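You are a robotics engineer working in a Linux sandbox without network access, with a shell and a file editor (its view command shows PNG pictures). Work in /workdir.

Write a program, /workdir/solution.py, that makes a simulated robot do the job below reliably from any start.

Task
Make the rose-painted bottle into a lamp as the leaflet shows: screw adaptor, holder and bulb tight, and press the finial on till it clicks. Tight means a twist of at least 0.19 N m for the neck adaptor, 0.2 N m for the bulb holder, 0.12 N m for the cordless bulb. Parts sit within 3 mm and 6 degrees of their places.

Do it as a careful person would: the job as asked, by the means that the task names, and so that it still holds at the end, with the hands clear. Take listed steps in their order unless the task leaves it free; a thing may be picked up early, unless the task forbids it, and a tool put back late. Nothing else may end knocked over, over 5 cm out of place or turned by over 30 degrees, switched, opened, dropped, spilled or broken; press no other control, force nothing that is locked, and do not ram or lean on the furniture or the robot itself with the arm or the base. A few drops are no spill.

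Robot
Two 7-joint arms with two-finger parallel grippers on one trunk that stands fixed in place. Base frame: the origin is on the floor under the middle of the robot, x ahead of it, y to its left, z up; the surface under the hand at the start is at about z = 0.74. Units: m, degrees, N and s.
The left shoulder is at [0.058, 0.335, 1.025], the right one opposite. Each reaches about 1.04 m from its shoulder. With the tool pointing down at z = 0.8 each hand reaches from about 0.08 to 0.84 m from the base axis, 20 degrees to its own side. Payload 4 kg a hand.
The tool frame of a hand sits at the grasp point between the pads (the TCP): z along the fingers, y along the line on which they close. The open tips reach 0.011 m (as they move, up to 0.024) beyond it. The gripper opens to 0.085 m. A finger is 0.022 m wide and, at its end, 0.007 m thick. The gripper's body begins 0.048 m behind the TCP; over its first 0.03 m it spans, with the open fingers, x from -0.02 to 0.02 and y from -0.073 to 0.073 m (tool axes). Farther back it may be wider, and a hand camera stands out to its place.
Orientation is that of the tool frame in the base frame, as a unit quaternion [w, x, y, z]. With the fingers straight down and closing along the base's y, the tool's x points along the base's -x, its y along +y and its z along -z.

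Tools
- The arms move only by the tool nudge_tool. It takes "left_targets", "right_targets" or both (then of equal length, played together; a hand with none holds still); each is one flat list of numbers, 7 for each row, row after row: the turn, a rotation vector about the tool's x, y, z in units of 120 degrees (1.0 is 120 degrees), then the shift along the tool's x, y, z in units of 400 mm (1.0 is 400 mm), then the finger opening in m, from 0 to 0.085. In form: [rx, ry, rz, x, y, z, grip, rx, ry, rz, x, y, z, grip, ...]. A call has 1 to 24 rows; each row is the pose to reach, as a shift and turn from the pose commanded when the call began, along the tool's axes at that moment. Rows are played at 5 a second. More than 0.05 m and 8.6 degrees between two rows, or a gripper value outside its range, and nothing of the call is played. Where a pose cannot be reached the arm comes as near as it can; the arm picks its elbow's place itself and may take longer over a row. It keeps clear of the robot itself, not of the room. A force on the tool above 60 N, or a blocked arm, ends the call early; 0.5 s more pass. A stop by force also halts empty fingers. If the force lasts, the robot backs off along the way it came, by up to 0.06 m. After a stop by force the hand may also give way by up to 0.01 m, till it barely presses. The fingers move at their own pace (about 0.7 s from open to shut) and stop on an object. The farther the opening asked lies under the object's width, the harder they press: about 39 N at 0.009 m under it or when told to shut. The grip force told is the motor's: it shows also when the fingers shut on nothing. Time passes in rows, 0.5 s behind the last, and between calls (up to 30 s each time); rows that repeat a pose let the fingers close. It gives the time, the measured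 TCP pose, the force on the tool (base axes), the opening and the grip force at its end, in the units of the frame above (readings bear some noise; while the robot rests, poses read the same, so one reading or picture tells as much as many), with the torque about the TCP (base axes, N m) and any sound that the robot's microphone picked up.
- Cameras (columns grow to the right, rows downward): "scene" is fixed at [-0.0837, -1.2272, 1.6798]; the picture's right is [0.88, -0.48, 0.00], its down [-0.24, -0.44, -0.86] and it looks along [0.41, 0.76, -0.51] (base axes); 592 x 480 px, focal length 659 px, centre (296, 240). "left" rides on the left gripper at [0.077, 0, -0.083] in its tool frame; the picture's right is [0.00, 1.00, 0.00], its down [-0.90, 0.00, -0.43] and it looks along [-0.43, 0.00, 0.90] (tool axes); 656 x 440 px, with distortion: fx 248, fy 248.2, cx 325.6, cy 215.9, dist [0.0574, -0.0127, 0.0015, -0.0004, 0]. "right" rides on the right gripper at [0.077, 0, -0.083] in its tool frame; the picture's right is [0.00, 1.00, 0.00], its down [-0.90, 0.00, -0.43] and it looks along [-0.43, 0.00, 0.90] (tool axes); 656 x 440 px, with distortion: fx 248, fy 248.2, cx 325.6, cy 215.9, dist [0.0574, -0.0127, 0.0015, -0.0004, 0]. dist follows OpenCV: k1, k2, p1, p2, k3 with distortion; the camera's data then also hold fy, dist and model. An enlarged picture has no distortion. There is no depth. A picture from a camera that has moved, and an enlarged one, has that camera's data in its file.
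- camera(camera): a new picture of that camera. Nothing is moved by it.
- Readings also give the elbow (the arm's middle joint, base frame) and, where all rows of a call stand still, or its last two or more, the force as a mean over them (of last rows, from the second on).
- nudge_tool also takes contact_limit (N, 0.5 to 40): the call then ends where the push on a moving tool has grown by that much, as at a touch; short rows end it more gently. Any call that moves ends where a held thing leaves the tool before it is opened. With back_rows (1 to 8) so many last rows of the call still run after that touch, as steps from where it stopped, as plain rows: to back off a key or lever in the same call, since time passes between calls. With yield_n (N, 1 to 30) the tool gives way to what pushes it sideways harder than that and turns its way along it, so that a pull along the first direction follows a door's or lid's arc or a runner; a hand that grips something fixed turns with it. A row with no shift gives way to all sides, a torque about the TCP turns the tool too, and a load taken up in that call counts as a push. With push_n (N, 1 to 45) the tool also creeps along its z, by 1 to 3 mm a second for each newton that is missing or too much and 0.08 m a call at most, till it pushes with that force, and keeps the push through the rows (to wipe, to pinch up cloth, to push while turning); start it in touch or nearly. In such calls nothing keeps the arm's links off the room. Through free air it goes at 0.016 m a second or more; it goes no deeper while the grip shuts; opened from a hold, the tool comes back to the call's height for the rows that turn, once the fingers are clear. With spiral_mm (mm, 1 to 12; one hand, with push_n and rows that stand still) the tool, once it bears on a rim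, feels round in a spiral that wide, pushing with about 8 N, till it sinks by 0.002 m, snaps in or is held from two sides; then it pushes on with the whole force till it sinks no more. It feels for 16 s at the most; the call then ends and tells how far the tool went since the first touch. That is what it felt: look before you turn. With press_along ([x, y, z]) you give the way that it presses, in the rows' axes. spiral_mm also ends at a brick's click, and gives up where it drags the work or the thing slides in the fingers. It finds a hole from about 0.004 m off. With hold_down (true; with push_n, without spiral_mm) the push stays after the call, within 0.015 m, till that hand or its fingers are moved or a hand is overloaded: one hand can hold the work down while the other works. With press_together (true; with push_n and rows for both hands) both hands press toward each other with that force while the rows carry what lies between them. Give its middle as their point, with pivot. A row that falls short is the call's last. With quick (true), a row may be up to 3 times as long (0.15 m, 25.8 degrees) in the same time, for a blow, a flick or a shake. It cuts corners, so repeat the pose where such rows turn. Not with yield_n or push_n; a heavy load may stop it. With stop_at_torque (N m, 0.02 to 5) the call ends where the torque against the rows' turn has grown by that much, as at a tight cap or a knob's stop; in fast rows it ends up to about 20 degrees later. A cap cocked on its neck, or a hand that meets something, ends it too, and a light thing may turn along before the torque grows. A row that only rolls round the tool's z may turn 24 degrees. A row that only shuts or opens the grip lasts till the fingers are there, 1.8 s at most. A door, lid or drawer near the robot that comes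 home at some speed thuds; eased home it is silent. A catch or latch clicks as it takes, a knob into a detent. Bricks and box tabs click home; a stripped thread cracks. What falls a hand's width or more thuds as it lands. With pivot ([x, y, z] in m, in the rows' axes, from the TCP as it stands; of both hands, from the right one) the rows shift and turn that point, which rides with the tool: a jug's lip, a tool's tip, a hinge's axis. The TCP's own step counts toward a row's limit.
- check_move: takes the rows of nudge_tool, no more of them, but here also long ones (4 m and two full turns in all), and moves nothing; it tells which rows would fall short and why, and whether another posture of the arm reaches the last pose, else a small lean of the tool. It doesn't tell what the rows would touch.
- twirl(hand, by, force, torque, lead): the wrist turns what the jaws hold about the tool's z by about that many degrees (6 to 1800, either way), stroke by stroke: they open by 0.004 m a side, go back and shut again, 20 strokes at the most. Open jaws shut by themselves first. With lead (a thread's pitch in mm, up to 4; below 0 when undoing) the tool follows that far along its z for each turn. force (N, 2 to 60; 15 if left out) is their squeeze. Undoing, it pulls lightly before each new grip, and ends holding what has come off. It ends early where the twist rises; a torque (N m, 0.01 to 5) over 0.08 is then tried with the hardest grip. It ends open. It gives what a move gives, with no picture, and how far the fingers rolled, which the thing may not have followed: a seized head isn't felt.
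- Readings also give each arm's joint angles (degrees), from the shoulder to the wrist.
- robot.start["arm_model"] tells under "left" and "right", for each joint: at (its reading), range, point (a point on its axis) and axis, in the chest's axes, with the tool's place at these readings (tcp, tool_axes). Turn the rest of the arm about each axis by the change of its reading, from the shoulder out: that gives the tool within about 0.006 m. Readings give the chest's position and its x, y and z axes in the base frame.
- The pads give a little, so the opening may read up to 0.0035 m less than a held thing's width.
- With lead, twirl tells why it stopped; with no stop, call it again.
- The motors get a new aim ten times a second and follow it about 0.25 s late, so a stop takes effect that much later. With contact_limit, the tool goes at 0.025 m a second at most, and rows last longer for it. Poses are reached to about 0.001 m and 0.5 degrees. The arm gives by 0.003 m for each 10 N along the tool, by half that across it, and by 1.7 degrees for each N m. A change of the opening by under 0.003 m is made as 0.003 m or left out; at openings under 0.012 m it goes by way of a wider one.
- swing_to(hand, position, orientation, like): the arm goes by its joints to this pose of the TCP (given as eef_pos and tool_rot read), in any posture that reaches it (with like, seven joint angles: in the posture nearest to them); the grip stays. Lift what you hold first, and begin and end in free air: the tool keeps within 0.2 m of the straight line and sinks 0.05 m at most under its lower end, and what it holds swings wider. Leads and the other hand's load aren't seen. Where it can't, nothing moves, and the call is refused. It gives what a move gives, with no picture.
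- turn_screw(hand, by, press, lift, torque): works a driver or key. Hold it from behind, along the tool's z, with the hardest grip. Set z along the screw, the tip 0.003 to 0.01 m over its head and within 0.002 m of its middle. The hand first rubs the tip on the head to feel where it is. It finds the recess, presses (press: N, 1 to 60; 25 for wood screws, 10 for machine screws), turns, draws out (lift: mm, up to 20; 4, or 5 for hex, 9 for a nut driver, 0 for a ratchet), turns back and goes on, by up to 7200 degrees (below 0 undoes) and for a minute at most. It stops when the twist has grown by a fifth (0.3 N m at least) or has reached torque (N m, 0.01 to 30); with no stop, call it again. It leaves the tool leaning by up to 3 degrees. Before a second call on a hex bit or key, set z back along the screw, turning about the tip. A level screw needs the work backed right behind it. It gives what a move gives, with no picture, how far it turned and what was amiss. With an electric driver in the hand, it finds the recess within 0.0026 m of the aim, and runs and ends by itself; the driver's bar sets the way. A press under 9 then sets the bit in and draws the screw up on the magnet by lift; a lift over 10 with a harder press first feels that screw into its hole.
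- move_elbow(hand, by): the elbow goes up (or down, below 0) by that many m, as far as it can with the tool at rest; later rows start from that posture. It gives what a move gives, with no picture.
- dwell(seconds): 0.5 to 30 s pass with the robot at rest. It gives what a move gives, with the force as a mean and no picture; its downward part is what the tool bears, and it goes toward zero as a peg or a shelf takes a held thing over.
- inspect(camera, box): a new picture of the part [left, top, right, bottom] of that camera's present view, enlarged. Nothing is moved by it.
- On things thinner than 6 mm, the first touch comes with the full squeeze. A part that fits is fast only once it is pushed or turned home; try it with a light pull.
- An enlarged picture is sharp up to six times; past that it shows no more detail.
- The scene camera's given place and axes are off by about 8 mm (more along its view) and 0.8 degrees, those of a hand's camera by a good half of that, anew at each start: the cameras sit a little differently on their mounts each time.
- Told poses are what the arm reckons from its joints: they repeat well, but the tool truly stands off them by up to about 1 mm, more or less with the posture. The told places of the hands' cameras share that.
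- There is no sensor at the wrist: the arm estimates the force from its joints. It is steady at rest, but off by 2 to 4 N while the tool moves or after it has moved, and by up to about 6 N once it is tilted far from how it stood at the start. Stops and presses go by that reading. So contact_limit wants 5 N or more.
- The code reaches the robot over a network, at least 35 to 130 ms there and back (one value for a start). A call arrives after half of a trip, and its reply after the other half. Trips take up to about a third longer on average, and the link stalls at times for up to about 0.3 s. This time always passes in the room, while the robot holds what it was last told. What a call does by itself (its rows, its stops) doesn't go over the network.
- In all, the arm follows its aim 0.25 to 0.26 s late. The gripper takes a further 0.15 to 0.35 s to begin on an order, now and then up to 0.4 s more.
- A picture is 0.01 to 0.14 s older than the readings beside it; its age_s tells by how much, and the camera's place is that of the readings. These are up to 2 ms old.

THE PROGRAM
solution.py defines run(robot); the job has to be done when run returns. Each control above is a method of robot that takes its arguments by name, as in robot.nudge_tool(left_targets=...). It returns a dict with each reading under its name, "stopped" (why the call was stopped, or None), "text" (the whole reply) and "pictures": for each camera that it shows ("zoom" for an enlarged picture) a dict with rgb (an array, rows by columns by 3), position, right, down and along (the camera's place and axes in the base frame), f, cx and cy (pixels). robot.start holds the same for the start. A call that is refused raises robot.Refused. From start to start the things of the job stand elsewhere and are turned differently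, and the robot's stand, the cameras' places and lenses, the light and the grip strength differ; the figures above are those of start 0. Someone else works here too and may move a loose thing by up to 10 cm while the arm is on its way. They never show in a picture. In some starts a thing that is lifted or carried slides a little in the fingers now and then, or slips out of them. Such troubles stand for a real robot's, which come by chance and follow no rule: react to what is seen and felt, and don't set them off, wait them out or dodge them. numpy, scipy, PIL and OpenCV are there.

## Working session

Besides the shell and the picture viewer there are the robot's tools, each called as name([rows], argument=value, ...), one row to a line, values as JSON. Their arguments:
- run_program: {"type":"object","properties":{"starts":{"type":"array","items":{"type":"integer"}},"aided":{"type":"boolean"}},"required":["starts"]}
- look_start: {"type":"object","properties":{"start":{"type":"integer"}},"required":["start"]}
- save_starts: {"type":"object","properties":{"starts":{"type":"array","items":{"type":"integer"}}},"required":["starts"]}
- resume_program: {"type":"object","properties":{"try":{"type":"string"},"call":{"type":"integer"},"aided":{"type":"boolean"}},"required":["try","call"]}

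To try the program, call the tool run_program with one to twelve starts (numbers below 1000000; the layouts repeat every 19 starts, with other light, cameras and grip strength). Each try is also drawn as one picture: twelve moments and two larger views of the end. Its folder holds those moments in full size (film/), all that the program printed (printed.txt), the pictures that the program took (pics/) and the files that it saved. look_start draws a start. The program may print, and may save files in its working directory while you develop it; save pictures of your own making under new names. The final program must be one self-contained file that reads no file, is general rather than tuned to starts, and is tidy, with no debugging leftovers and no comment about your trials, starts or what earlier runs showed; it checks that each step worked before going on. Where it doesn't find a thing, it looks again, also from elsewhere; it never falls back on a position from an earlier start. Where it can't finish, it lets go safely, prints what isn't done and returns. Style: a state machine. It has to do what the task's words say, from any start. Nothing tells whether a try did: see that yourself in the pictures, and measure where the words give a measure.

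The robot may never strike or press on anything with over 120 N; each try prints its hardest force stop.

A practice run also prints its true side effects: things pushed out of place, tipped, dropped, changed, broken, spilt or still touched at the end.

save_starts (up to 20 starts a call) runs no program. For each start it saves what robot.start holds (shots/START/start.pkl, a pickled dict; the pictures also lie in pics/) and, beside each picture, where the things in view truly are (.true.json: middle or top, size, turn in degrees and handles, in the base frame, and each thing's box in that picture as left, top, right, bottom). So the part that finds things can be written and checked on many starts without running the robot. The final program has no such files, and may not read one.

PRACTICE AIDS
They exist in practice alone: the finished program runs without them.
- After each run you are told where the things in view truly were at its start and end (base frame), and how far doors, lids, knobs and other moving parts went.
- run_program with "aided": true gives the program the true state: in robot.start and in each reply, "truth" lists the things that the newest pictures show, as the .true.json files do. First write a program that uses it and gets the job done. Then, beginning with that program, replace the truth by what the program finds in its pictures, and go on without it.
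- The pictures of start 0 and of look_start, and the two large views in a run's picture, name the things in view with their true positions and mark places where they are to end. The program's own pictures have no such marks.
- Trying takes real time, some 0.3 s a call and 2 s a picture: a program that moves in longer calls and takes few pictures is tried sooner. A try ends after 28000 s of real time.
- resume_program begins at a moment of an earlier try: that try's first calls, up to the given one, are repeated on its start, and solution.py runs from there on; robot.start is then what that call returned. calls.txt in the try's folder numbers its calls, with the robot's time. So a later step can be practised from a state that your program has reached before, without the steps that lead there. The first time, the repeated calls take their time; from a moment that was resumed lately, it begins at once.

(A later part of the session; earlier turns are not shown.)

```bash
cd /workdir && cat src/d_vision.py src/e_find.py src/g_world.py
```

```text
# ---------------------------------------------------------------- pictures and model fits

NEAR_PLAY, FAR_PLAY = 0.15 * MM, 0.7 * MM


class View:
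    """One picture without distortion, with the camera's pose, the solids that block its sight,
    and the hue that wood has in this camera."""

    def __init__(self, picture, camera, own=(), wood=(0, 0)):
        self.rgb = np.asarray(picture['rgb'])
        self.f, self.centre = picture['f'], np.array([picture['cx'], picture['cy']]) - 0.5
        self.size = np.array(self.rgb.shape[1::-1])
        self.camera, self.own, self.wood = camera, list(own), wood
        smooth = cv2.GaussianBlur(self.rgb.astype(np.float32), (0, 0), 0.8)
        level = smooth.mean(-1) + 30
        self.features = np.dstack([0.6 * np.log(level), (smooth[..., 0] - smooth[..., 1]) / level,
                                   (smooth[..., 1] - smooth[..., 2]) / level])
        self.slopes = {}

    def hues(self):
        """Per pixel, the logarithms of red over green, of blue over green and of green."""
        red, green, blue = np.moveaxis(np.log(cv2.GaussianBlur(self.rgb.astype(np.float32), (0, 0), 1.0) + 4), -1, 0)
        return np.dstack([red - green, blue - green, green])

    def tones(self):
        """For each colour of the kit, and for the bare table, how well each pixel matches (0 to 1)."""
        u, v, level = np.moveaxis(self.hues - np.float32([*self.wood, 0]), -1, 0)
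        wood = np.hypot(u, v) < 0.07
        light = level - (np.median(level[wood]) if wood.mean() > 0.05 else np.log(115))
        green = ramp(-u, 0.36, 0.5)
        pale, rosy = ramp(0.81 * v - 0.59 * u, 0.09, 0.2) * (1 - green), 0.81 * u + 0.59 * v
        grey, yellow = pale * ramp(-rosy, -0.11, -0.05), ramp(-v, 0.1, 0.28)
        tones = dict(stone=grey, black=grey * ramp(-light, -0.25, -0.02), white=grey * ramp(light, -0.3, 0.05),
                     pink=np.maximum(pale * ramp(rosy, 0.03, 0.09), 0.3 * grey), table=(1 - pale) * (1 - yellow),
                     brass=np.maximum(yellow, 0.6 * ramp(level, np.log(215), np.log(245))))
        return {name: tone.astype(np.float32) for name, tone in tones.items()}

    def open(self):
        """1 where the camera's sight is not blocked by the hand."""
        return 1 - self.cover([apply(T, solid.skin) for solid, T in self.own])

    def cover(self, clouds):
        """1 where the convex hull of one of the point clouds lies in the picture."""
        mask = np.zeros(self.rgb.shape[:2], np.float32)
        for points in clouds:
            points = points[apply(inv(self.camera), points)[:, 2] > 0.012]
            if len(points) > 2:
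                cv2.fillConvexPoly(mask, cv2.convexHull(self.project(points).clip(-9000, 9000).astype(np.int32)), 1)
        return mask

    def sees(self, points):
        """Pixels of the points, and 1 for those in the picture and clear of the hand."""
        pixels = self.project(points)
        return pixels, self.within(pixels) * sample(self.open, pixels)

    def project(self, points):
        local = apply(inv(self.camera), points)
        return self.centre + self.f * local[..., :2] / np.maximum(local[..., 2:], 1e-3)

    def ray(self, pixels):
        pixels = np.asarray(pixels, float)
        return unit(np.concatenate([(pixels - self.centre) / self.f, np.ones_like(pixels[..., :1])], -1) @ self.camera[:3, :3].T)

    def at_height(self, pixels, z):
        ray, eye = self.ray(pixels), self.camera[:3, 3]
        return eye + ray * (z - eye[2]) / np.minimum(ray[..., 2:], -1e-3)

    def within(self, pixels, border=3):
        return ((pixels > border) & (pixels < self.size - 1 - border)).all(-1)


def sample(image, pixels):
    pixels = np.asarray(pixels, np.float32)
    count = pixels.size // 2
    rows = np.resize(pixels, (count // 256 + 1, 256, 2))
    found = cv2.remap(image, rows, None, cv2.INTER_LINEAR, borderMode=cv2.BORDER_REPLICATE)
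    return found.reshape((-1,) + image.shape[2:])[:count].reshape(pixels.shape[:-1] + image.shape[2:])


def contour(body, view, others, count):
    """Points along the visible edges of a body, their outward normals in the picture, and which bound the outline."""
    eye, parts = view.camera[:3, 3], []
    for solid, T in body:
        a, b, out, rim = solid.edges(apply(inv(T), eye))
        parts.append((apply(T, a), apply(T, b), out @ T[:3, :3].T, rim))
    a, b, out, rim = (np.concatenate(column) for column in zip(*parts))
    span = view.project(b) - view.project(a)
    length = norm(span) * (view.within(view.project(a), -200) | view.within(view.project(b), -200))
    ends = np.cumsum(length)
    for tried in (count, 3 * count):
        stations = np.arange(0.5, min(tried, ends[-1] / 2)) * max(ends[-1] / tried, 2)
        k = np.minimum(np.searchsorted(ends, stations), len(ends) - 1)
        points = b[k] + (a - b)[k] * ((ends[k] - stations) / np.maximum(length[k], 1e-9))[:, None]
        pixels = view.project(points)
        keep = view.within(pixels)
        keep[keep] = ~hidden(body + view.own + list(others), points[keep], eye)
        if keep.sum() > count / 3:
            break
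    normals = unit(span[k][:, ::-1] * (1, -1))
    normals *= np.copysign(1, ((view.project(points + 1e-4 * out[k]) - pixels) * normals).sum(-1))[:, None]
    return points[keep], normals[keep], rim[k][keep]


def find_edges(view, pixels, normals, reach, tone=None):
    """For each point the offset (pixels) along its normal to the likeliest edge, and that edge's strength (0 to 1).
    With a tone map, an edge counts more where the part's own colour ends at it."""
    step = np.maximum(reach / 5, 0.7)[:, None]
    offsets = np.arange(-13, 14) * step
    side = (normals[:, ::-1] * (1, -1))[:, None, None] * np.array([-1.5, 0, 1.5])[:, None]
    spots = (pixels[:, None] + offsets[..., None] * normals[:, None])[:, :, None] + side
    line = sample(view.features, spots).mean(2)
    slope = norm(line[:, 2:] - line[:, :-2]) / np.minimum(2 * step, 3)
    left, middle, right = slope[:, :-2], slope[:, 1:-1], slope[:, 2:]
    strength = middle ** 2 / (middle ** 2 + 0.022 ** 2) * ((middle >= left) & (middle >= right))
    liking = strength * (1 + 0.15 * np.log(middle / 0.022 + 1))
    if tone is not None:
        own = sample(tone[0], spots[:, :, 1])
        liking = liking * np.where(tone[1][:, None], 0.3 + np.clip(own[:, :-4] - own[:, 4:], -0.2, 0.7), 1)
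    offsets = offsets[:, 2:-2] + step * np.clip(0.5 * (left - right) / np.minimum(left + right - 2 * middle, -1e-9), -1, 1)
    best = (liking * np.exp(-0.5 * (offsets / reach[:, None]) ** 2)).argmax(1)
    rows = np.arange(len(best))
    return offsets[rows, best], strength[rows, best]


def edge_support(view, pixels, normals, blur):
    """How strongly the picture has an edge across each normal near each pixel (0 to 1), to within blur pixels."""
    level = max(0, int(np.log2(max(blur, 1))))
    if level not in view.slopes:
        small = cv2.resize(view.features, None, fx=0.5 ** level, fy=0.5 ** level, interpolation=cv2.INTER_AREA)
        gx, gy = (cv2.Sobel(small, cv2.CV_32F, *d) / 8 for d in ((1, 0), (0, 1)))
        tensor = np.dstack([(gx * gx).sum(-1), (gx * gy).sum(-1), (gy * gy).sum(-1)])
        view.slopes[level] = tensor / (tensor[..., :1] + tensor[..., 2:] + 0.03 ** 2)
    xx, xy, yy = np.moveaxis(sample(view.slopes[level], (pixels + 0.5) * 0.5 ** level - 0.5), -1, 0)
    u, v = normals[..., 0], normals[..., 1]
    return np.maximum((xx - yy) * (u * u - v * v) + 4 * xy * u * v, 0) * view.within(pixels)


def scan(body, start, view, shifts, blur, others=(), count=70):
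    """The support of a body's edges in a view for each shift of its pose; blur is the shifts' spacing (m)."""
    points, normals, _ = contour(moved(body, start), view, others, count)
    if len(points) < 8:
        return np.zeros(len(shifts))
    scale = view.f / apply(inv(view.camera), points)[:, 2].mean()
    return edge_support(view, view.project(points + shifts[:, None]), normals, blur * scale).mean(-1)


class Fit:
    """A fitted pose, the share of the expected outline that was found on edges, and the spread (m) left in the position."""

    def __init__(self, T, score=0.0, points=0, spread=1.0):
        self.pose, self.score, self.points, self.spread = T, score, points, spread


def fit(body, start, views, slack, tilt, reach=3 * MM, others=(), colour=None, about=(0, 0, 0), count=200, passes=7, tied=False):
    """Fits the pose of a body to the edges in the views. The pose may leave the start by about slack (m, along
    the base axes) and tilt (degrees, about them); reach is how far off the edges may be at first.
    Among several views each camera may be off by a little, more so if they are from unlike postures and not tied together."""
    T, n = start, len(views)
    alike = tied or max(apart(views[0].camera, view.camera)[1] for view in views) < 20
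    play = np.full(3 * n, 1e-6 if n == 1 else NEAR_PLAY if alike else FAR_PLAY)
    prior = np.diag(1 / np.concatenate([np.broadcast_to(slack, 3), np.radians(np.broadcast_to(tilt, 3)), play]) ** 2)
    offsets = np.zeros((n, 3))
    for turn in range(passes):
        centre, rows = apply(T, about), []
        for k, view in enumerate(views):
            points, normals, rim = contour(moved(body, shifted(T, offsets[k])), view, others, count)
            if len(points) < 6:
                continue
            local = apply(inv(view.camera), points)
            scale = view.f / local[:, 2]
            fine = np.maximum(1.2, 0.25 * MM * scale)
            width = fine * np.maximum(reach * scale / fine, 1) ** max(1 - turn / (passes - 2), 0)
            gap, strength = find_edges(view, view.project(points), normals, width, colour and (view.tones[colour], rim))
            lever = np.c_[normals, -(normals * local[:, :2]).sum(1) / local[:, 2]] @ view.camera[:3, :3].T * scale[:, None]
            rows.append(np.c_[lever, np.cross(points - centre, lever), np.kron(np.eye(n)[k], lever),
                              gap, strength * np.where(rim, 1, 0.6), width, fine, rim])
        if not rows:
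            return Fit(T)
        rows = np.concatenate(rows)
        J, (gap, strength, width, fine, rim) = rows[:, :-5], rows[:, -5:].T
        drift = np.r_[centre - apply(start, about), np.radians(rotvec(T[:3, :3] @ start[:3, :3].T)), offsets.ravel()]
        step = np.zeros(len(prior))
        for narrow in (1.0, 0.6, 0.4):
            weight = strength / (1 + ((gap - J @ step) / (narrow * width)) ** 2) ** 2 / (2 * width * fine)
            H = J.T @ (J * weight[:, None]) + prior
            step = np.linalg.solve(H, J.T @ (weight * gap) - prior @ drift)
        T = shifted(turned(T, rot(step[3:6], np.degrees(norm(step[3:6]))), centre), step[:3])
        offsets = offsets + step[6:].reshape(n, 3)
    score = (rim * strength * np.exp(-0.5 * ((gap - J @ step) / fine) ** 2)).sum() / max(rim.sum(), 1)
    return Fit(T, float(score), int(rim.sum()), float(np.sqrt(np.linalg.eigvalsh(np.linalg.inv(H)[:3, :3]).max())))


# ---------------------------------------------------------------- finding things

def calibrate(picture, opening):
    """From a picture of the open fingers: the camera's true pose in the tool frame, the hue of grey, and the fit's score."""
    view, edges = View(picture, MOUNT), hand_edges(opening)
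    shifts = grid((0.016, 0.016, 0.021), (0.001, 0.001, 0.003)) @ MOUNT[:3, :3].T
    start = pose(shifts[scan(edges, np.eye(4), view, shifts, MM).argmax()])
    found = fit(edges, start, [view], 0.02, 1.0, reach=MM, count=400, passes=10)
    faces = grid((0.007, 0, 0.012), 0.002) + (0, 0, tip(opening) - 0.018)
    faces = np.concatenate([faces + side * opening / 2 * Y for side in (1, -1)])
    grey = np.median(sample(view.hues, view.project(apply(found.pose, faces))), 0)[:2]
    return inv(found.pose) @ MOUNT, grey, found.score


def wood_hue(views, grey):
    """The hue of the wooden table and board, which serves as white balance."""
    hues = np.concatenate([view.hues[::4, ::4, :2].reshape(-1, 2) for view in views])
    wood = grey + (0.16, -0.21)
    for reach in (0.2, 0.12, 0.06):
        near = hues[norm(hues - wood) < reach]
        wood = np.median(near, 0) if len(near) > 100 else wood
    return wood


CELL = 2 * MM


def table_map(views, colour, low, high, z, others=()):
    """How well the colour shows at height z in all views, on a grid (x, y) between two corners."""
    points = np.stack(np.meshgrid(np.arange(low[0], high[0], CELL), np.arange(low[1], high[1], CELL), z, indexing='ij'), -1)[:, :, 0]
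    total = weight = 0
    for view in views:
        pixels, seen = view.sees(points)
        seen = seen * (1 - sample(view.cover([apply(T, solid.skin) for solid, T in others]), pixels))
        total, weight = total + seen * sample(view.tones[colour], pixels), weight + seen
    return ((total / np.maximum(weight, 0.5)) ** 2).astype(np.float32)


@functools.cache
def footprint(kind, tilt, yaw):
    """A filter that answers with 1 to the shape of a part seen from above, and with 0 to an even colour."""
    R = rot(UP, yaw) @ rot(Y, tilt)
    reach = norm((kind.skin - kind.middle) @ R.T * (1, 1, 0)).max() + 6 * CELL
    half = int(reach / CELL)
    steps = np.arange(-half, half + 1) * CELL
    points = np.stack(np.meshgrid(steps, steps, np.arange(-7, 8) * min(kind.radius, 0.03) / 7, indexing='ij'), -1)
    inside = (clearance(kind.body, points @ R + kind.middle).min(-1) < MM).astype(np.uint8)
    band = cv2.dilate(inside, np.ones((11, 11), np.uint8)) - cv2.dilate(inside, np.ones((5, 5), np.uint8))
    return (inside / inside.sum() - band / band.sum()).astype(np.float32)


def resting(kind, R, place, ground):
    """The pose of a part turned by R, with its middle over a place and its lowest point on the ground."""
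    z = ground - ((kind.skin - kind.middle) @ R.T)[:, 2].min()
    return pose(np.array([place[0], place[1], z]) - R @ kind.middle, R)


def colour_match(kind, T, views, others=()):
    """How far the part's colour, and no bare table, shows within its outline, and less of it outside;
    and how much bare table lies round it."""
    inner, outer, table = [], [], []
    for view in views:
        points, normals, rim = contour(kind.at(T), view, others, 100)
        if len(points) > 5:
            pixels, scale = view.project(points), view.f / norm(points - view.camera[:3, 3])[:, None]
            step = normals * np.maximum(2.5, 1.3 * MM * scale)
            beside = (pixels + step)[sample(view.cover([apply(T, kind.skin)]), pixels + step) < 0.5]
            outer += list(sample(view.tones[kind.colour], beside))
            table += list(sample(view.tones['table'], beside))
            inner += list((sample(view.tones[kind.colour], pixels - step) - 0.5 * sample(view.tones['table'], pixels - step))[rim])
    return float(np.mean(inner or [0]) - 0.5 * np.mean(outer or [0])), float(np.mean(table or [0]))


def best_views(views, point, count, others=()):
    """The views that show a point largest, with its surroundings clear of the hand and of other things."""
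    points, worth = point + grid((0.012, 0.012, 0), 0.012) + 0.004 * UP, []
    for view in views:
        seen = view.sees(points)[1] * ~hidden(others, points, view.camera[:3, 3])
        worth.append(seen.mean() ** 3 * view.f / norm(point - view.camera[:3, 3]))
    return [views[k] for k in np.argsort(worth)[::-1][:count] if worth[k] > 0.2 * max(max(worth), 300)]


def drawn(kind, start, views, shifts, others=()):
    """The starting pose, after that one of the shifts which puts most of the part's edges on edges in the views."""
    return shifted(start, shifts[sum(scan(kind.body, start, view, shifts, 1.5 * MM, others) for view in views).argmax()])


def match(kind, starts, views, slack, tilt, reach, others=(), held=False):
    """The best fit of a part from several starting poses. Its score includes the match of colour, unless the fingers shade it."""
    def attempt(start, **effort):
        found = fit(kind.body, start, views, slack, tilt, colour=kind.colour, others=others, about=kind.middle, tied=held, **effort)
        found.score *= ramp(found.points, 5, 25) * (held or ramp(colour_match(kind, found.pose, views, others)[0], -0.2, 0.65))
        return found
    if len(starts) > 2:
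        rough = sorted((attempt(start, reach=reach, count=70, passes=5) for start in starts), key=lambda f: -f.score)
        starts, reach = [f.pose for f in rough[:2 + len(starts) // 15]], reach / 2
    return max((attempt(start, reach=reach, passes=8) for start in starts), key=lambda f: f.score)


def better(usual, other, margin):
    """The usual fit, unless the other one scores more by a margin."""
    return other if other.score > usual.score + margin else usual


def match_load(kind, hold, pinch, views):
    """The best fit of a part that is pinched at one of its points; between the pads it may have slid, swung and, if round, rolled."""
    rolls, lean = (range(-24, 25, 12), 6) if kind in (BULB, FINIAL, WHITE_BEAD, BLACK_BEAD) else ([0], 2)
    found, across = match(kind, [hold], views, (1.5 * MM, MM, MM), (2, 6, 2), 2 * MM, held=True), np.cross(Y, hold[:3, 2])
    for twists in ([(0, 0)], itertools.product(range(-30, 31, 10), rolls)):
        if found.score < 0.8 or len(views) > 1:
            starts = [turned(hold, rot(Y, swing) @ rot(across, roll), apply(hold, pinch)) for swing, roll in twists]
            starts = [drawn(kind, start, views, grid((0.009, 0, 0.009), 0.0015)) for start in starts]
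            other = match(kind, starts, views, (3 * MM, MM, 3 * MM), (lean, 8, lean), 2 * MM, held=True)
            found = better(found, other, 0.05 if len(views) == 1 else 0.02)
    return found


def search(kind, views, world, low, high, tilt, count=8):
    """The best fit of a part that rests between two corners with about this tilt."""
    spots, known = [], [(solid, T) for solid, T in world.body() if isinstance(solid, Box) and solid is not BOARD[0]]
    bare = cv2.GaussianBlur(table_map(views, 'table', low, high, TABLE + 0.005, known), (0, 0), (kind.radius + 0.01) / CELL)
    z = apply(resting(kind, rot(Y, tilt), low, BOARD_TOP - 0.003), kind.middle)[2]
    shown = table_map(views, kind.colour, low, high, z, known)
    yaws = range(0, 360, 15) if tilt % 180 else range(0, 90, 10) if kind.sides else [0]
    answers = np.array([cv2.filter2D(shown, -1, footprint(kind, tilt, yaw), borderType=cv2.BORDER_CONSTANT) for yaw in yaws])
    for i, j in peaks((answers.max(0) * ramp(bare, -0.1, 0.5)).astype(np.float32), 11, 0.08):
        place = np.array([low[0] + i * CELL, low[1] + j * CELL, z])
        if clearance(known, place[None])[0] > 5 * MM:
            spots.append((place, yaws[answers[:, i, j].argmax()]))
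    best = Fit(None)
    for place, yaw in spots[:count]:
        others = world.body(near=place)
        near = best_views(views, place, 3, others)
        if near and best.score < 0.75:
            starts = [resting(kind, R, place, world.ground(place)) for R in leanings(kind, tilt, yaw)]
            starts = [drawn(kind, start, near, grid((0.014, 0.014, 0), 0.002), others) for start in starts]
            found = match(kind, starts, near, 0.01, 25, 4 * MM, others)
            gap = world.room(apply(found.pose, kind.skin)).min()
            found.score *= ramp(-abs(gap), -0.014, -0.006) * ramp(colour_match(kind, found.pose, near, others)[1], -0.6, 0.5)
            found.score *= clearance(known, apply(found.pose, kind.middle)[None])[0] > 4 * MM
            best = better(best, found, 0)
    return best


def leanings(kind, tilt, yaw):
    """Turns worth trying for a part whose footprint suggests this tilt and yaw."""
    R = rot(UP, yaw) @ rot(Y, tilt)
    if kind.height < 0.015 and tilt % 180 == 0:
        return [R] + [rot(heading(a), 32) @ R for a in range(0, 360, 60)]
    if tilt % 180 == 0 or kind.sides:
        return [rot(UP, a) @ R for a in ((-7, 0, 7) if kind.sides else (0,))]
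    turns_round = range(0, 360, 45) if kind.height < 0.03 else (0, 180)
    return [rot(UP, yaw + a) @ rot(Y, tilt + b) for a in turns_round for b in ((-32, 0) if kind.height < 0.03 else (0, 20))]


def peaks(image, spacing, least):
    """Indices of the local maxima of a map, highest first."""
    found = np.argwhere((image == cv2.dilate(image, np.ones((spacing, spacing), np.uint8))) & (image > least))
    return found[np.argsort(-image[tuple(found.T)])]


def find_board(views, low, high):
    """The board's pose, from the rack with its four panels."""
    body, middle = [(PANEL.solids[0], T) for T in RACK], np.mean([apply(T, PANEL.middle) for T in RACK], 0)
    pink = cv2.GaussianBlur(table_map(views, 'pink', low, high, BOARD_TOP + 0.06), (0, 0), 0.02 / CELL)
    shifts, found = grid((0.06, 0.04, 0), 0.003), []
    for cell in peaks(pink, 21, 0.03)[:8]:
        start = pose((*(np.add(low[:2], cell * CELL) - middle[:2]), BOARD_TOP))
        near = best_views(views, apply(start, middle), 4)
        if near:
            start = shifted(start, shifts[sum(scan(body, start, view, shifts, 3 * MM, count=150) for view in near).argmax()])
            found.append(fit(body, start, near, (0.02, 0.02, 0.002), (0.01, 0.01, 3), 4 * MM, placed(BOARD[1:2], start), 'pink', middle))
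    best = max(found, key=lambda f: f.score, default=Fit(pose((0.5, 0, BOARD_TOP))))
    whole = fit(body + placed(BOARD, np.eye(4)), best.pose, views, (3 * MM, 3 * MM, 1e-6), (0.01, 0.01, 1), about=middle)
    return Fit(shifted(whole.pose, (BOARD_TOP - whole.pose[2, 3]) * UP), best.score)
# ---------------------------------------------------------------- what is known of the table

class Part:
    """One part of the kit: its pose (None while unknown or in a hand), whether it has its place in the lamp,
    and where to look for it first."""

    def __init__(self, kind):
        self.kind, self.pose, self.mounted, self.hint = kind, None, False, None

    @property
    def middle(self):
        return apply(self.pose, self.kind.middle)


class World:
    """The board, the parts, and the heights of all other things on the table, which are called clutter."""
    CORNER, CELLS, STEP, TALLEST = np.array([0.0, -0.9, TABLE]), (120, 180, 45), 0.01, 0.27
    TRUNK = placed([Box((-400, -120, 0), (70, 120, 2000))], np.eye(4))

    def __init__(self, kinds):
        self.parts, self.board, self.field, self.sounds = [Part(kind) for kind in kinds], None, -1, ''
        self.map_clutter([])

    def body(self, without=(), near=None):
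        """The solids of board and parts, or of those parts that are near a point."""
        found = [] if self.board is None else placed(BOARD, self.board)
        for part in self.parts:
            if part.pose is not None and part not in without and (near is None or norm(part.middle - near) < 0.17):
                found += part.kind.at(part.pose)
        return found

    def ground(self, points):
        on_board = (np.abs(apply(inv(self.board), points)[..., :2]) < BOARD[0].high[:2]).all(-1)
        return np.where(on_board, BOARD_TOP, TABLE)

    def room(self, points, without=()):
        """Distance of points from the table and all known things."""
        return np.minimum(clearance(self.body(without) + self.TRUNK, points), points[..., 2] - TABLE)

    def clutter(self, points):
        """Distance of points from the clutter, below 0 inside it."""
        cells = np.moveaxis((points - self.CORNER) / self.STEP, -1, 0)
        return ndimage.map_coordinates(self.field, cells, order=1, mode='nearest')

    def map_clutter(self, views):
        """What has not been seen through, down to the bare table or a known part, is clutter, and so is all behind it."""
        points = self.CORNER + np.moveaxis(np.indices(self.CELLS), 0, -1) * self.STEP
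        front = 0.2 if self.board is None else self.board[0, 3] + BOARD[0].low[0]
        solid = (self.field < 0) & (points[..., 0] > front) & (points[..., 2] < TABLE + self.TALLEST)
        for view in views:
            known = view.cover([apply(part.pose, part.kind.skin) for part in self.parts if part.pose is not None])
            bare = cv2.morphologyEx((view.tones['table'] > 0.5).astype(np.float32), cv2.MORPH_OPEN, np.ones((7, 7)))
            bare = cv2.morphologyEx(np.maximum(bare, cv2.dilate(known, np.ones((9, 9)))), cv2.MORPH_CLOSE, np.ones((37, 37)))
            pixels, seen = view.sees(points[solid])
            solid[solid] = seen * sample(bare, pixels) < 0.5
        solid = np.logical_and.accumulate(solid, 2)
        solid = np.logical_or.accumulate(ndimage.binary_opening(solid, np.ones((3, 3, 1))), 0)
        self.field = (ndimage.distance_transform_edt(~solid) - ndimage.distance_transform_edt(solid)) * self.STEP

    def free_spots(self, near, count=3):
        """Places on the board with the most room round them, not far from a point."""
        spots = apply(self.board, grid((0.1, 0.28, 0), 0.02))
        room = np.minimum(clearance(self.body()[1:], spots + 0.015 * UP, 0.2), self.clutter(spots))
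        return spots[np.argsort(0.08 * norm(flat(spots - near)) - np.minimum(room, 0.09) - 0.1 * room)[:count]]

    def settle(self):
        """Sets the lamp back on the board, so that errors of height do not add up."""
        foot = self.parts[-1]
        if foot.mounted:
            self.relocate(foot, pose(flat(foot.middle) + BOARD_TOP * UP))

    def relocate(self, part, T):
        """Takes over a measured pose. The lamp moves as a whole and stays upright."""
        if not part.mounted:
            part.pose = T if part.kind.sides else levelled(T)
            return
        spin = bearing((T @ inv(part.pose))[:3, 0]) if part.kind.sides else 0
        change = shifted(turned(np.eye(4), rot(UP, spin), part.middle), apply(T, part.kind.middle) - part.middle)
        for other in self.parts:
            if other.mounted:
                other.pose = change @ other.pose
```

```bash
cd /workdir && cat src/a_math.py src/b_solids.py src/c_parts.py src/f_chain.py
```

```text
"""Builds the bottle lamp of the leaflet with two arms.

A state machine runs the leaflet's steps in order. Every part is found by fitting its model to the
edges in pictures from the hand cameras; every step is checked, and done again where it failed.
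Poses are 4 x 4 matrices in the base frame; lengths are in metres, outlines of parts in millimetres.
"""
import collections
import contextlib
import functools
import itertools

import cv2
import numpy as np
from scipy import ndimage
from scipy.sparse.csgraph import dijkstra
from scipy.spatial.distance import cdist
from scipy.spatial.transform import Rotation

MM = 0.001
X, Y, UP = np.eye(3)
DOWN = np.diag([-1.0, 1.0, -1.0])


# ---------------------------------------------------------------- geometry

def norm(v):
    return np.linalg.norm(v, axis=-1)


def unit(v):
    v = np.asarray(v, float)
    return v / np.maximum(norm(v), 1e-12)[..., None]


def rot(axis, degrees):
    return Rotation.from_rotvec(np.radians(degrees) * unit(axis)).as_matrix()


def rotvec(R):
    return Rotation.from_matrix(R).as_rotvec(degrees=True)


def turns(k, a):
    """Rotations about coordinate axis k by the angles a (radians, any shape)."""
    i, j = (k + 1) % 3, (k + 2) % 3
    R = np.zeros(np.shape(a) + (3, 3))
    R[..., k, k] = 1
    R[..., i, i] = R[..., j, j] = np.cos(a)
    R[..., j, i] = np.sin(a)
    R[..., i, j] = -np.sin(a)
    return R


def angle(a, b):
    return np.degrees(np.arccos(np.clip((unit(a) * unit(b)).sum(-1), -1, 1)))


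def align(a, b):
    """The shortest rotation that takes direction a to direction b."""
    axis = np.cross(a, b)
    return rot(axis if norm(axis) > 1e-9 else np.cross(a, [0.6, 0.8, 0.01]), angle(a, b))


def heading(degrees):
    return np.array([np.cos(np.radians(degrees)), np.sin(np.radians(degrees)), 0.0])


def bearing(v):
    return np.degrees(np.arctan2(v[1], v[0]))


def flat(v):
    return np.asarray(v) * [1.0, 1.0, 0.0]


def pose(p=(0, 0, 0), R=np.eye(3)):
    T = np.eye(4)
    T[:3, :3], T[:3, 3] = R, p
    return T


def inv(T):
    return pose(-T[:3, :3].T @ T[:3, 3], T[:3, :3].T)


def apply(T, points):
    """Points moved by a pose, or by each pose of a stack."""
    origin = T[:3, 3] if T.ndim == 2 else T[..., None, :3, 3]
    return np.asarray(points) @ np.swapaxes(T[..., :3, :3], -1, -2) + origin


def shifted(T, by):
    """Poses after a shift in the base frame; stacks of either broadcast."""
    T = T + np.zeros(np.shape(by)[:-1] + (1, 1))
    T[..., :3, 3] += by
    return T


def turned(T, R, about):
    """Pose T after the rotation R about a point."""
    return pose(about + R @ (T[:3, 3] - about), R @ T[:3, :3])


def along(z):
    return pose((0, 0, z))


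def levelled(T):
    """Pose T, spun about its own z till its y is level."""
    y = np.cross(UP, T[:3, 2])
    return T if norm(y) < 0.02 else pose(T[:3, 3], np.c_[np.cross(unit(y), T[:3, 2]), unit(y), T[:3, 2]])


def between(A, B, share):
    w = rotvec(A[:3, :3].T @ B[:3, :3])
    return pose(A[:3, 3] + share * (B[:3, 3] - A[:3, 3]), A[:3, :3] @ rot(w, share * norm(w)))


def ramp(value, low, high):
    return np.clip((value - low) / (high - low), 0, 1)


def grid(reach, step):
    """Shifts (n, 3) within the reach along each axis, a step apart."""
    axes = [np.arange(-np.floor(r / s), np.floor(r / s) + 1) * s for r, s in zip(np.broadcast_to(reach, 3), np.broadcast_to(step, 3))]
    return np.stack(np.meshgrid(*axes), -1).reshape(-1, 3)


def apart(A, B):
    """Distance (m) and angle (degrees) between two poses."""
    return norm(A[:3, 3] - B[:3, 3]), norm(rotvec(A[:3, :3].T @ B[:3, :3]))


# ---------------------------------------------------------------- solids

class Box:
    """A box between two corners (mm)."""

    def __init__(self, low, high):
        self.low, self.high = np.minimum(low, high) * MM, np.maximum(low, high) * MM

    def distance(self, points):
        d = np.maximum(self.low - points, points - self.high)
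        return norm(np.maximum(d, 0)) + np.minimum(d.max(-1), 0)

    def skin(self):
        """Points on the surface."""
        return np.array(list(itertools.product(*(np.linspace(a, b, 2 + int((b - a) / 0.016)) for a, b in zip(self.low, self.high)))))

    def crossing(self, points, eye, inset):
        """From where to where, as shares of the way to the eye, each sight line runs through the bounds."""
        step = eye - points
        step = np.where(np.abs(step) < 1e-9, 1e-9, step)
        a, b = (self.low + inset - points) / step, (self.high - inset - points) / step
        return np.maximum(np.minimum(a, b).max(-1), 0), np.minimum(np.maximum(a, b).min(-1), 1)

    def hides(self, points, eye):
        first, last = self.crossing(points, eye, 0.1 * MM)
        return last > first

    def edges(self, eye):
        """The edges seen from the eye: both ends, the outward direction, and whether they bound the outline."""
        ends, found = (self.low, self.high), []
        for k, si, sj in itertools.product(range(3), (0, 1), (0, 1)):
            i, j = (k + 1) % 3, (k + 2) % 3
            a, out = self.low.copy(), np.zeros(3)
            a[i], a[j], out[i], out[j] = ends[si][i], ends[sj][j], 2 * si - 1, 2 * sj - 1
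            b = a.copy()
            b[k] = self.high[k]
            front = out * (eye - a) > 0
            if front.any():
                found.append((a, b, out, front.sum() == 1))
        return [np.array(column) for column in zip(*found)]


class Lathe(Box):
    """A round (or with four sides, square) solid about z, from a closed outline of radius and height (mm)
    that runs outward at the bottom and inward at the top."""
    CELL, PAD = 0.25, 8.0

    def __init__(self, outline, sides=40):
        outline = np.array(outline, float)
        self.square = sides == 4
        reach, bottom, top = outline[:, 0].max(), outline[:, 1].min(), outline[:, 1].max()
        super().__init__((-reach, -reach, bottom), (reach, reach, top))
        self.floor = bottom - self.PAD
        cells = (outline - (0, self.floor)) / self.CELL
        cells[outline[:, 0] == 0, 0] = -4
        inside = np.zeros((int((top - self.floor + self.PAD) / self.CELL), int((reach + self.PAD) / self.CELL)), np.uint8)
        cv2.fillPoly(inside, [np.round(cells * 16).astype(np.int32)], 1, shift=4)
        outer, inner = (cv2.distanceTransform(m, cv2.DIST_L2, 5) for m in (1 - inside, inside))
        self.field = (outer - np.maximum(inner - 1, 0)) * self.CELL * MM

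        step = unit(np.roll(outline, -1, 0) - outline)
        a = (np.arange(sides) + 0.5) * 2 * np.pi / sides
        r = outline[:, :1] * MM * (np.sqrt(2) if self.square else 1.0)
        self.corners = np.stack(np.broadcast_arrays(r * np.cos(a), r * np.sin(a), outline[:, 1:] * MM), -1)
        a = a + np.pi / sides
        self.normals = np.stack(np.broadcast_arrays(step[:, 1:] * np.cos(a), step[:, 1:] * np.sin(a), -step[:, :1]), -1)
        self.sharp = (angle(step, np.roll(step, 1, 0)) > 48)[:, None], (step[:, 1:] != 0) & self.square
        self.real = (outline[:, :1] > 0), (outline[:, :1] + np.roll(outline[:, :1], -1, 0) > 0)

    def distance(self, points):
        r = np.abs(points[..., :2]).max(-1) if self.square else np.hypot(points[..., 0], points[..., 1])
        u, v = r / MM / self.CELL, (points[..., 2] / MM - self.floor) / self.CELL
        i, j = np.clip(v, 0, self.field.shape[0] - 1), np.minimum(u, self.field.shape[1] - 1)
        near = self.field[(i + 0.5).astype(int), (j + 0.5).astype(int)]
        beyond = np.hypot(v - i, u - j) * self.CELL * MM
        return np.where(beyond > 0, np.maximum(near + 0.7 * beyond, super().distance(points)), near)

    def skin(self):
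        rings = self.corners[:, ::self.corners.shape[1] // (4 if self.square else 10)]
        if self.square:
            rings = np.concatenate([rings + share * (np.roll(rings, 1, 1) - rings) for share in (0, 0.25, 0.5, 0.75)], 1)
        steps = [np.linspace(a, b, 1 + int(norm(b - a).max() / 0.012), endpoint=False) for a, b in zip(rings, np.roll(rings, -1, 0))]
        return np.unique(np.concatenate(steps).reshape(-1, 3).round(5), axis=0)

    def hides(self, points, eye):
        first, last = self.crossing(points, eye, 0.0)
        hidden = last > first
        share = first[hidden, None] + (last - first)[hidden, None] * np.linspace(0.02, 1, 32) ** 1.5
        start = points[hidden, None]
        hidden[hidden] = self.distance(start + share[..., None] * (eye - start)).min(-1, initial=1) < -0.3 * MM
        return hidden

    def edges(self, eye):
        front = ((eye - self.corners) * self.normals).sum(-1) > 0
        found = []
        for axis, sharp in enumerate(self.sharp):
            other = np.roll(front, 1, axis)
            keep = ((front != other) | (sharp & front)) & self.real[axis]
            found.append((self.corners[keep], np.roll(self.corners, -1, 1 - axis)[keep],
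                          (self.normals + np.roll(self.normals, 1, axis))[keep], (front != other)[keep]))
        return [np.concatenate(column) for column in zip(*found)]


class Balls:
    """A solid made of balls (x, y, z, radius), for clearance only."""

    def __init__(self, balls):
        self.centres, self.radii = balls[:, :3], balls[:, 3]
        self.low, self.high = (self.centres - self.radii[:, None]).min(0), (self.centres + self.radii[:, None]).max(0)

    def distance(self, points):
        return (cdist(points, self.centres) - self.radii).min(-1)


class Wire:
    """Straight edges (pairs of ends, mm) that are always in view and hide nothing."""

    def __init__(self, segments):
        self.ends = np.array(segments, float) * MM
        self.low, self.high = np.ones(3), -np.ones(3)

    def hides(self, points, eye):
        return np.zeros(len(points), bool)

    def edges(self, eye):
        a, b = self.ends[:, 0], self.ends[:, 1]
        return a, b, np.cross(b - a, eye - a), np.ones(len(a), bool)


def placed(solids, T):
    """A list of solids as (solid, pose) pairs."""
    return [(s, T) for s in solids]


def moved(body, T):
    return [(s, T @ S) for s, S in body]


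def hidden(body, points, eye):
    """Which points the (solid, pose) pairs hide from the eye."""
    out = np.zeros(len(points), bool)
    for solid, T in body:
        back = inv(T)
        out |= solid.hides(apply(back, points), apply(back, eye))
    return out


def clearance(body, points, far=0.1):
    """Distance of points (..., 3) from the nearest of the (solid, pose) pairs, or far if that is less."""
    shape, points = points.shape[:-1], points.reshape(-1, 3)
    out, low, high = np.full(len(points), far), points.min(0, initial=9), points.max(0, initial=-9)
    for solid, T in body:
        middle = apply(T, (solid.low + solid.high) / 2)
        if norm(middle - middle.clip(low, high)) < norm(solid.high - solid.low) / 2 + far:
            local = apply(inv(T), points)
            near = ((local > solid.low - far) & (local < solid.high + far)).all(-1)
            if near.any():
                out[near] = np.minimum(out[near], solid.distance(local[near]))
    return out.reshape(shape)
# ---------------------------------------------------------------- the kit and the hand

def circle(radius, z):
    points = [radius * heading(a) + z * UP for a in range(0, 361, 15)]
    return Wire(list(zip(points, points[1:])))


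class Kind:
    """A kind of part: its solids (z is up in the lamp, 0 its underside), colour and symmetry."""

    def __init__(self, name, colour, solids, sides=0):
        self.name, self.colour, self.sides = name, colour, sides
        self.body = placed(solids, np.eye(4))
        self.solids = [s for s in solids if isinstance(s, Box)]
        self.height = max(s.high[2] for s in self.solids)
        self.radius = max(s.high[1] for s in self.solids)
        self.middle = UP * self.height / 2
        self.skin = np.concatenate([s.skin for s in self.solids])

    def at(self, T):
        return moved(self.body, T)

    def balls(self, T):
        """Small balls (x, y, z, radius) over the surface of the part at a pose."""
        points = self.skin[np.unique((self.skin / 0.014).round(), axis=0, return_index=True)[1]]
        return np.c_[apply(T, points), np.full(len(points), 4.5 * MM)]


BEAD = [(5.5, 0), (8.5, 0), (12.3, 1.5), (14.25, 4), (14.5, 6.5), (14.25, 9), (12.3, 11.5), (8.5, 13), (5.5, 13)]
FOOT = Kind('foot', 'stone', [Lathe([(0, 0), (55, 0), (55, 24), (51, 28), (31.7, 28), (29.7, 26), (29.7, 12), (0, 12)], 64)])
BOTTLE = Kind('bottle', 'pink', [Lathe([
    (0, 0), (26.5, 0), (29, 2.7), (29, 84), (27.7, 92), (23.9, 100), (19.2, 108), (15.4, 116), (13, 124), (13.2, 143),
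    (13.7, 145), (13.7, 149), (12.7, 150), (10.4, 150), (10.4, 6), (0, 6)])])
ADAPTOR = Kind('neck adaptor', 'brass', [Lathe([
    (0, 14), (14.2, 14), (14.2, 0.7), (14.9, 0), (17.5, 0), (17.5, 16.3), (16.6, 17.2), (4.9, 17.2), (4.9, 78.2), (4, 80), (0, 80)])])
DISH = Kind('dish', 'brass', [Lathe([(5.5, 0), (9, 0), (21, 1.5), (21, 8.5), (5.5, 8.5)])])
BLACK_BEAD = Kind('black bead', 'black', [Lathe(BEAD)])
WHITE_BEAD = Kind('white bead', 'white', [Lathe(BEAD)])
BASE = Kind('shade base', 'black', [
    Lathe([(0, 0), (40.85, 0), (40.85, 17.5), (38, 17.5), (38, 3.5), (34.3, 3.5), (34.3, 16.5), (31.45, 16.5), (31.45, 3.5), (0, 3.5)], 4),
    *(Box((32.9 * x, 32.9 * y, 16), (40.85 * x, 40.85 * y, 17.7)) for x in (1, -1) for y in (1, -1)), circle(5.55, 3.6)], 4)
HOLDER = Kind('bulb holder', 'white', [Lathe([(0, 10), (5.2, 10), (5.2, 0), (15, 0), (15, 34), (7.5, 34), (7.5, 22), (0, 22)])])
BULB = Kind('bulb', 'white', [Lathe([
    (0, 0), (4, 0), (6.6, 2.5), (6.6, 15), (8.3, 15), (10.4, 20.5), (15.6, 28), (17.5, 35.3), (15.7, 42.5), (10.3, 48.6), (0, 50)])])
PANEL = Kind('panel', 'pink', [Box((-1.5, -32, 0), (1.5, 32, 88))], 2)
ROOF = Kind('roof', 'black', [Lathe([(0, 0), (29, 0), (33.5, 7), (44, 7), (44, 10), (12, 19.2), (0, 19.2)], 4),
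                              Lathe([(0, 19), (11, 19), (11, 33), (2.9, 33), (2.9, 40.2), (2.1, 41), (0, 41)])], 4)
FINIAL = Kind('finial', 'brass', [Lathe([
    (0, 8), (3, 8), (3, 0), (7.9, 0), (7.9, 9), (9.8, 13.2), (10, 18), (7, 23), (2.5, 24.9), (0, 25.2)])])

TABLE, BOARD_TOP = 0.740, 0.749
# The board, seen from its middle with x away from the robot: plate, panel rack, bulb stand and peg.
BOARD = [Box((-150, -357, -9), (150, 357, 0)), Box((-70, -352, 0), (70, -268, 29)),
         Box((-15, -225, 0), (15, -195, 18)), Box((-97, -208, 0), (-87, -198, 9))]
RACK = [pose((x * MM, -0.310, 0.003)) for x in (-54, -18, 18, 54)]

MOUNT = pose((0.0768, 0, -0.0824), Rotation.from_matrix([[0, -0.903, -0.4296], [1, 0, 0], [0, -0.4296, 0.903]]).as_matrix())
WIDE = 0.085


def tip(opening):
    """How far the fingertips reach beyond the TCP."""
    return np.sqrt(0.0575 ** 2 - (0.037 - (WIDE - opening) / 2) ** 2) - 0.033


def hand_edges(opening):
    """The edges of pads and palm that the hand's own camera sees."""
    t, h, found = tip(opening) / MM, opening / 2 / MM, []
    for side in (1, -1):
        found.append(np.array([
            [(-11, h, t - 35), (-11, h, t - 7)], [(-5, h, t), (5, h, t)], [(-10, h, t - 37.2), (9, h, t - 37.2)],
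            [(10.9, h + 1.4, t - 35), (10.9, h + 1.4, t - 6)], [(10.9, h + 6.5, t - 35), (10.9, h + 6.5, t - 6)],
            [(11, h + 2, t - 37.5), (11, h + 6, t - 37.5)], [(10.3, h + 1.5, t - 2.6), (10.3, h + 6, t - 2.6)],
            [(10, 8.9, -48.4), (10, 14.3, -48.4)], [(10, 2, -50), (10, 6.9, -48.65)], [(10, 15.35, -49), (10, 15.35, -52.4)],
        ]) * (1, side, 1))
    return placed([Wire(np.concatenate(found))], np.eye(4))


def hand_solids(opening):
    """Boxes that cover the hand as its own camera sees it."""
    t, h = tip(opening) / MM, opening / 2 / MM
    fingers = [Box((-11.6, side * (h - 0.5), t - 40), (11.6, side * (h + 14.5), t + 0.6)) for side in (1, -1)]
    knuckles = [Box((-21, side * (0.72 * h + 2), -75), (21, side * 80, t - 37)) for side in (1, -1)]
    return placed(fingers + knuckles + [Box((-21, -80, -75), (21, 80, -48))], np.eye(4))


def hand_balls(opening):
    """Balls (x, y, z, radius) that fill hand and wrist; the first PAD_BALLS are the pads."""
    t, h, balls = tip(opening) / MM, opening / 2 / MM, []
    balls += [(x, side * (h + 3.5), t - z, 3.5) for side in (1, -1) for x in (-7.5, 0, 7.5) for z in (3.5, 11, 21, 32)]
    balls += [(x, side * (h + y), t - 0.5, 0.5) for side in (1, -1) for x in (-10.5, 10.5) for y in (0.5, 6.5)]
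    for side in (1, -1):
        balls += [(x, side * (h + 9), t - z, 5) for x in (-3.5, 3.5) for z in (11, 21, 31)]
        balls += [(x, side * (h + 9), t - 46, 10) for x in (-11, 11)] + [(0, side * (h + 21), t - 51, 14)]
        balls += [(x, side * (h / 2 + 12), t / 2 - 64, 13) for x in (-9, 9)]
        balls += [(0, side * (h / 2 + 38), -58, 15), (0, side * 55, -78, 18), (0, side * 8, -58, 9.6), (0, side * 22, -92, 30)]
        balls += [(52, side * 24, -155, 28)]
    balls += [(0, 0, -100, 40), (83, 0, -97, 23), (58, 0, -115, 20), (-42, 0, -92, 20), (-42, 0, -115, 20)]
    balls += [(0, 0, -z, 52) for z in (150, 195, 240, 280)]
    return np.array(balls) * MM


PAD_BALLS = 32


# ---------------------------------------------------------------- kinematics

LINK_RADIUS = 0.055


class Chain:
    """Kinematics of one arm. Stretched upright, its joints turn about z, y, z, y, z, y, z."""
    AXES = (2, 1, 2, 1, 2, 1, 2)

    def __init__(self, model, chest):
        R, t, points, signs = np.eye(3), np.zeros(3), [], []
        for at, p, a, k in zip(model['at'], model['point'], model['axis'], self.AXES):
            points.append(R @ p + t)
            signs.append(np.sign((R @ a)[k]))
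            Q = rot(a, -at)
            R, t = R @ Q, R @ (p - Q @ p) + t
        self.points = np.array(points + [R @ model['tcp'] + t]) + chest
        self.signs = np.array(signs)
        self.tool = R @ np.array(model['tool_axes']).T
        self.low, self.high = np.array(model['range']).T
        self.shoulder = np.array([*self.points[0, :2], self.points[1, 2]])
        self.upper, self.fore, self.hand = np.diff(self.points[[1, 3, 5, 7], 2])
        self.column = self.shoulder - np.outer(np.linspace(0, 0.25, 5), UP)

    def forward(self, q):
        """For joint angles (..., 7; degrees): the tool's pose, and points along upper arm and forearm."""
        a = np.radians(q) * self.signs
        R, P = np.eye(3), [np.broadcast_to(self.points[0], a.shape[:-1] + (3,))]
        for i, k in enumerate(self.AXES):
            R = R @ turns(k, a[..., i])
            P.append(P[-1] + R @ (self.points[i + 1] - self.points[i]))
        T = shifted(np.eye(4), P[7])
        T[..., :3, :3] = R @ self.tool
        return T, np.stack([P[i] + share * (P[i + 2] - P[i]) for i in (1, 3) for share in (0.2, 0.4, 0.6, 0.8, 1)], -2)

    def _solve(self, wrist, R, swivel, flip):
        reach = wrist - self.shoulder
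        bend = np.arccos(np.clip((norm(reach) ** 2 - self.upper ** 2 - self.fore ** 2) / (2 * self.upper * self.fore), -1, 1))
        lift = np.arctan2(self.fore * np.sin(bend), self.upper + self.fore * np.cos(bend))[..., None]
        ahead = unit(reach)
        side = unit(np.cross(UP, ahead))
        out = np.cos(swivel)[..., None] * np.cross(ahead, side) + np.sin(swivel)[..., None] * side
        y, z = np.cross(out, ahead), np.cos(lift) * ahead + np.sin(lift) * out
        upper = np.stack([np.cross(y, z), y, z], -1)
        rest = np.swapaxes(upper @ turns(1, bend), -1, -2) @ R @ self.tool.T

        def euler(M, s):
            return [np.arctan2(s * M[..., 1, 2], s * M[..., 0, 2]), s * np.arccos(np.clip(M[..., 2, 2], -1, 1)),
                    np.arctan2(s * M[..., 2, 1], -s * M[..., 2, 0])]
        return np.degrees(np.stack(euler(upper, 1) + [bend] + euler(rest, flip), -1)) * self.signs

    def inverse(self, T, swivel, flip):
        """Joint angles for tool poses, the elbow's swivel (radians from straight up) and the wrist's side (1 or -1), and the
        room to the nearest joint limit (degrees; below 0 there is no solution). All arguments broadcast."""
        p, R = T[..., :3, 3], T[..., :3, :3]
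        shape = np.broadcast_shapes(p.shape[:-1], np.shape(swivel), np.shape(flip))
        wrist = np.broadcast_to(p - self.hand * R[..., 2], shape + (3,))
        for _ in range(3):
            q = self._solve(wrist, R, np.broadcast_to(swivel, shape), flip)
            miss = p - self.forward(q)[0][..., :3, 3]
            wrist = wrist + miss
        return q, np.where(norm(miss) < 0.003, np.minimum(q - self.low, self.high - q).min(-1), -1.0)

    def manner(self, q):
        """The elbow's swivel and the wrist's side in a posture."""
        a = np.radians(q) * self.signs
        upper = turns(2, a[0]) @ turns(1, a[1]) @ turns(2, a[2])
        ahead = unit(self.upper * upper[:, 2] + self.fore * (upper @ turns(1, a[3]))[:, 2])
        side = unit(np.cross(UP, ahead))
        return np.arctan2(upper[:, 2] @ side, upper[:, 2] @ np.cross(ahead, side)), np.copysign(1, a[5])
```

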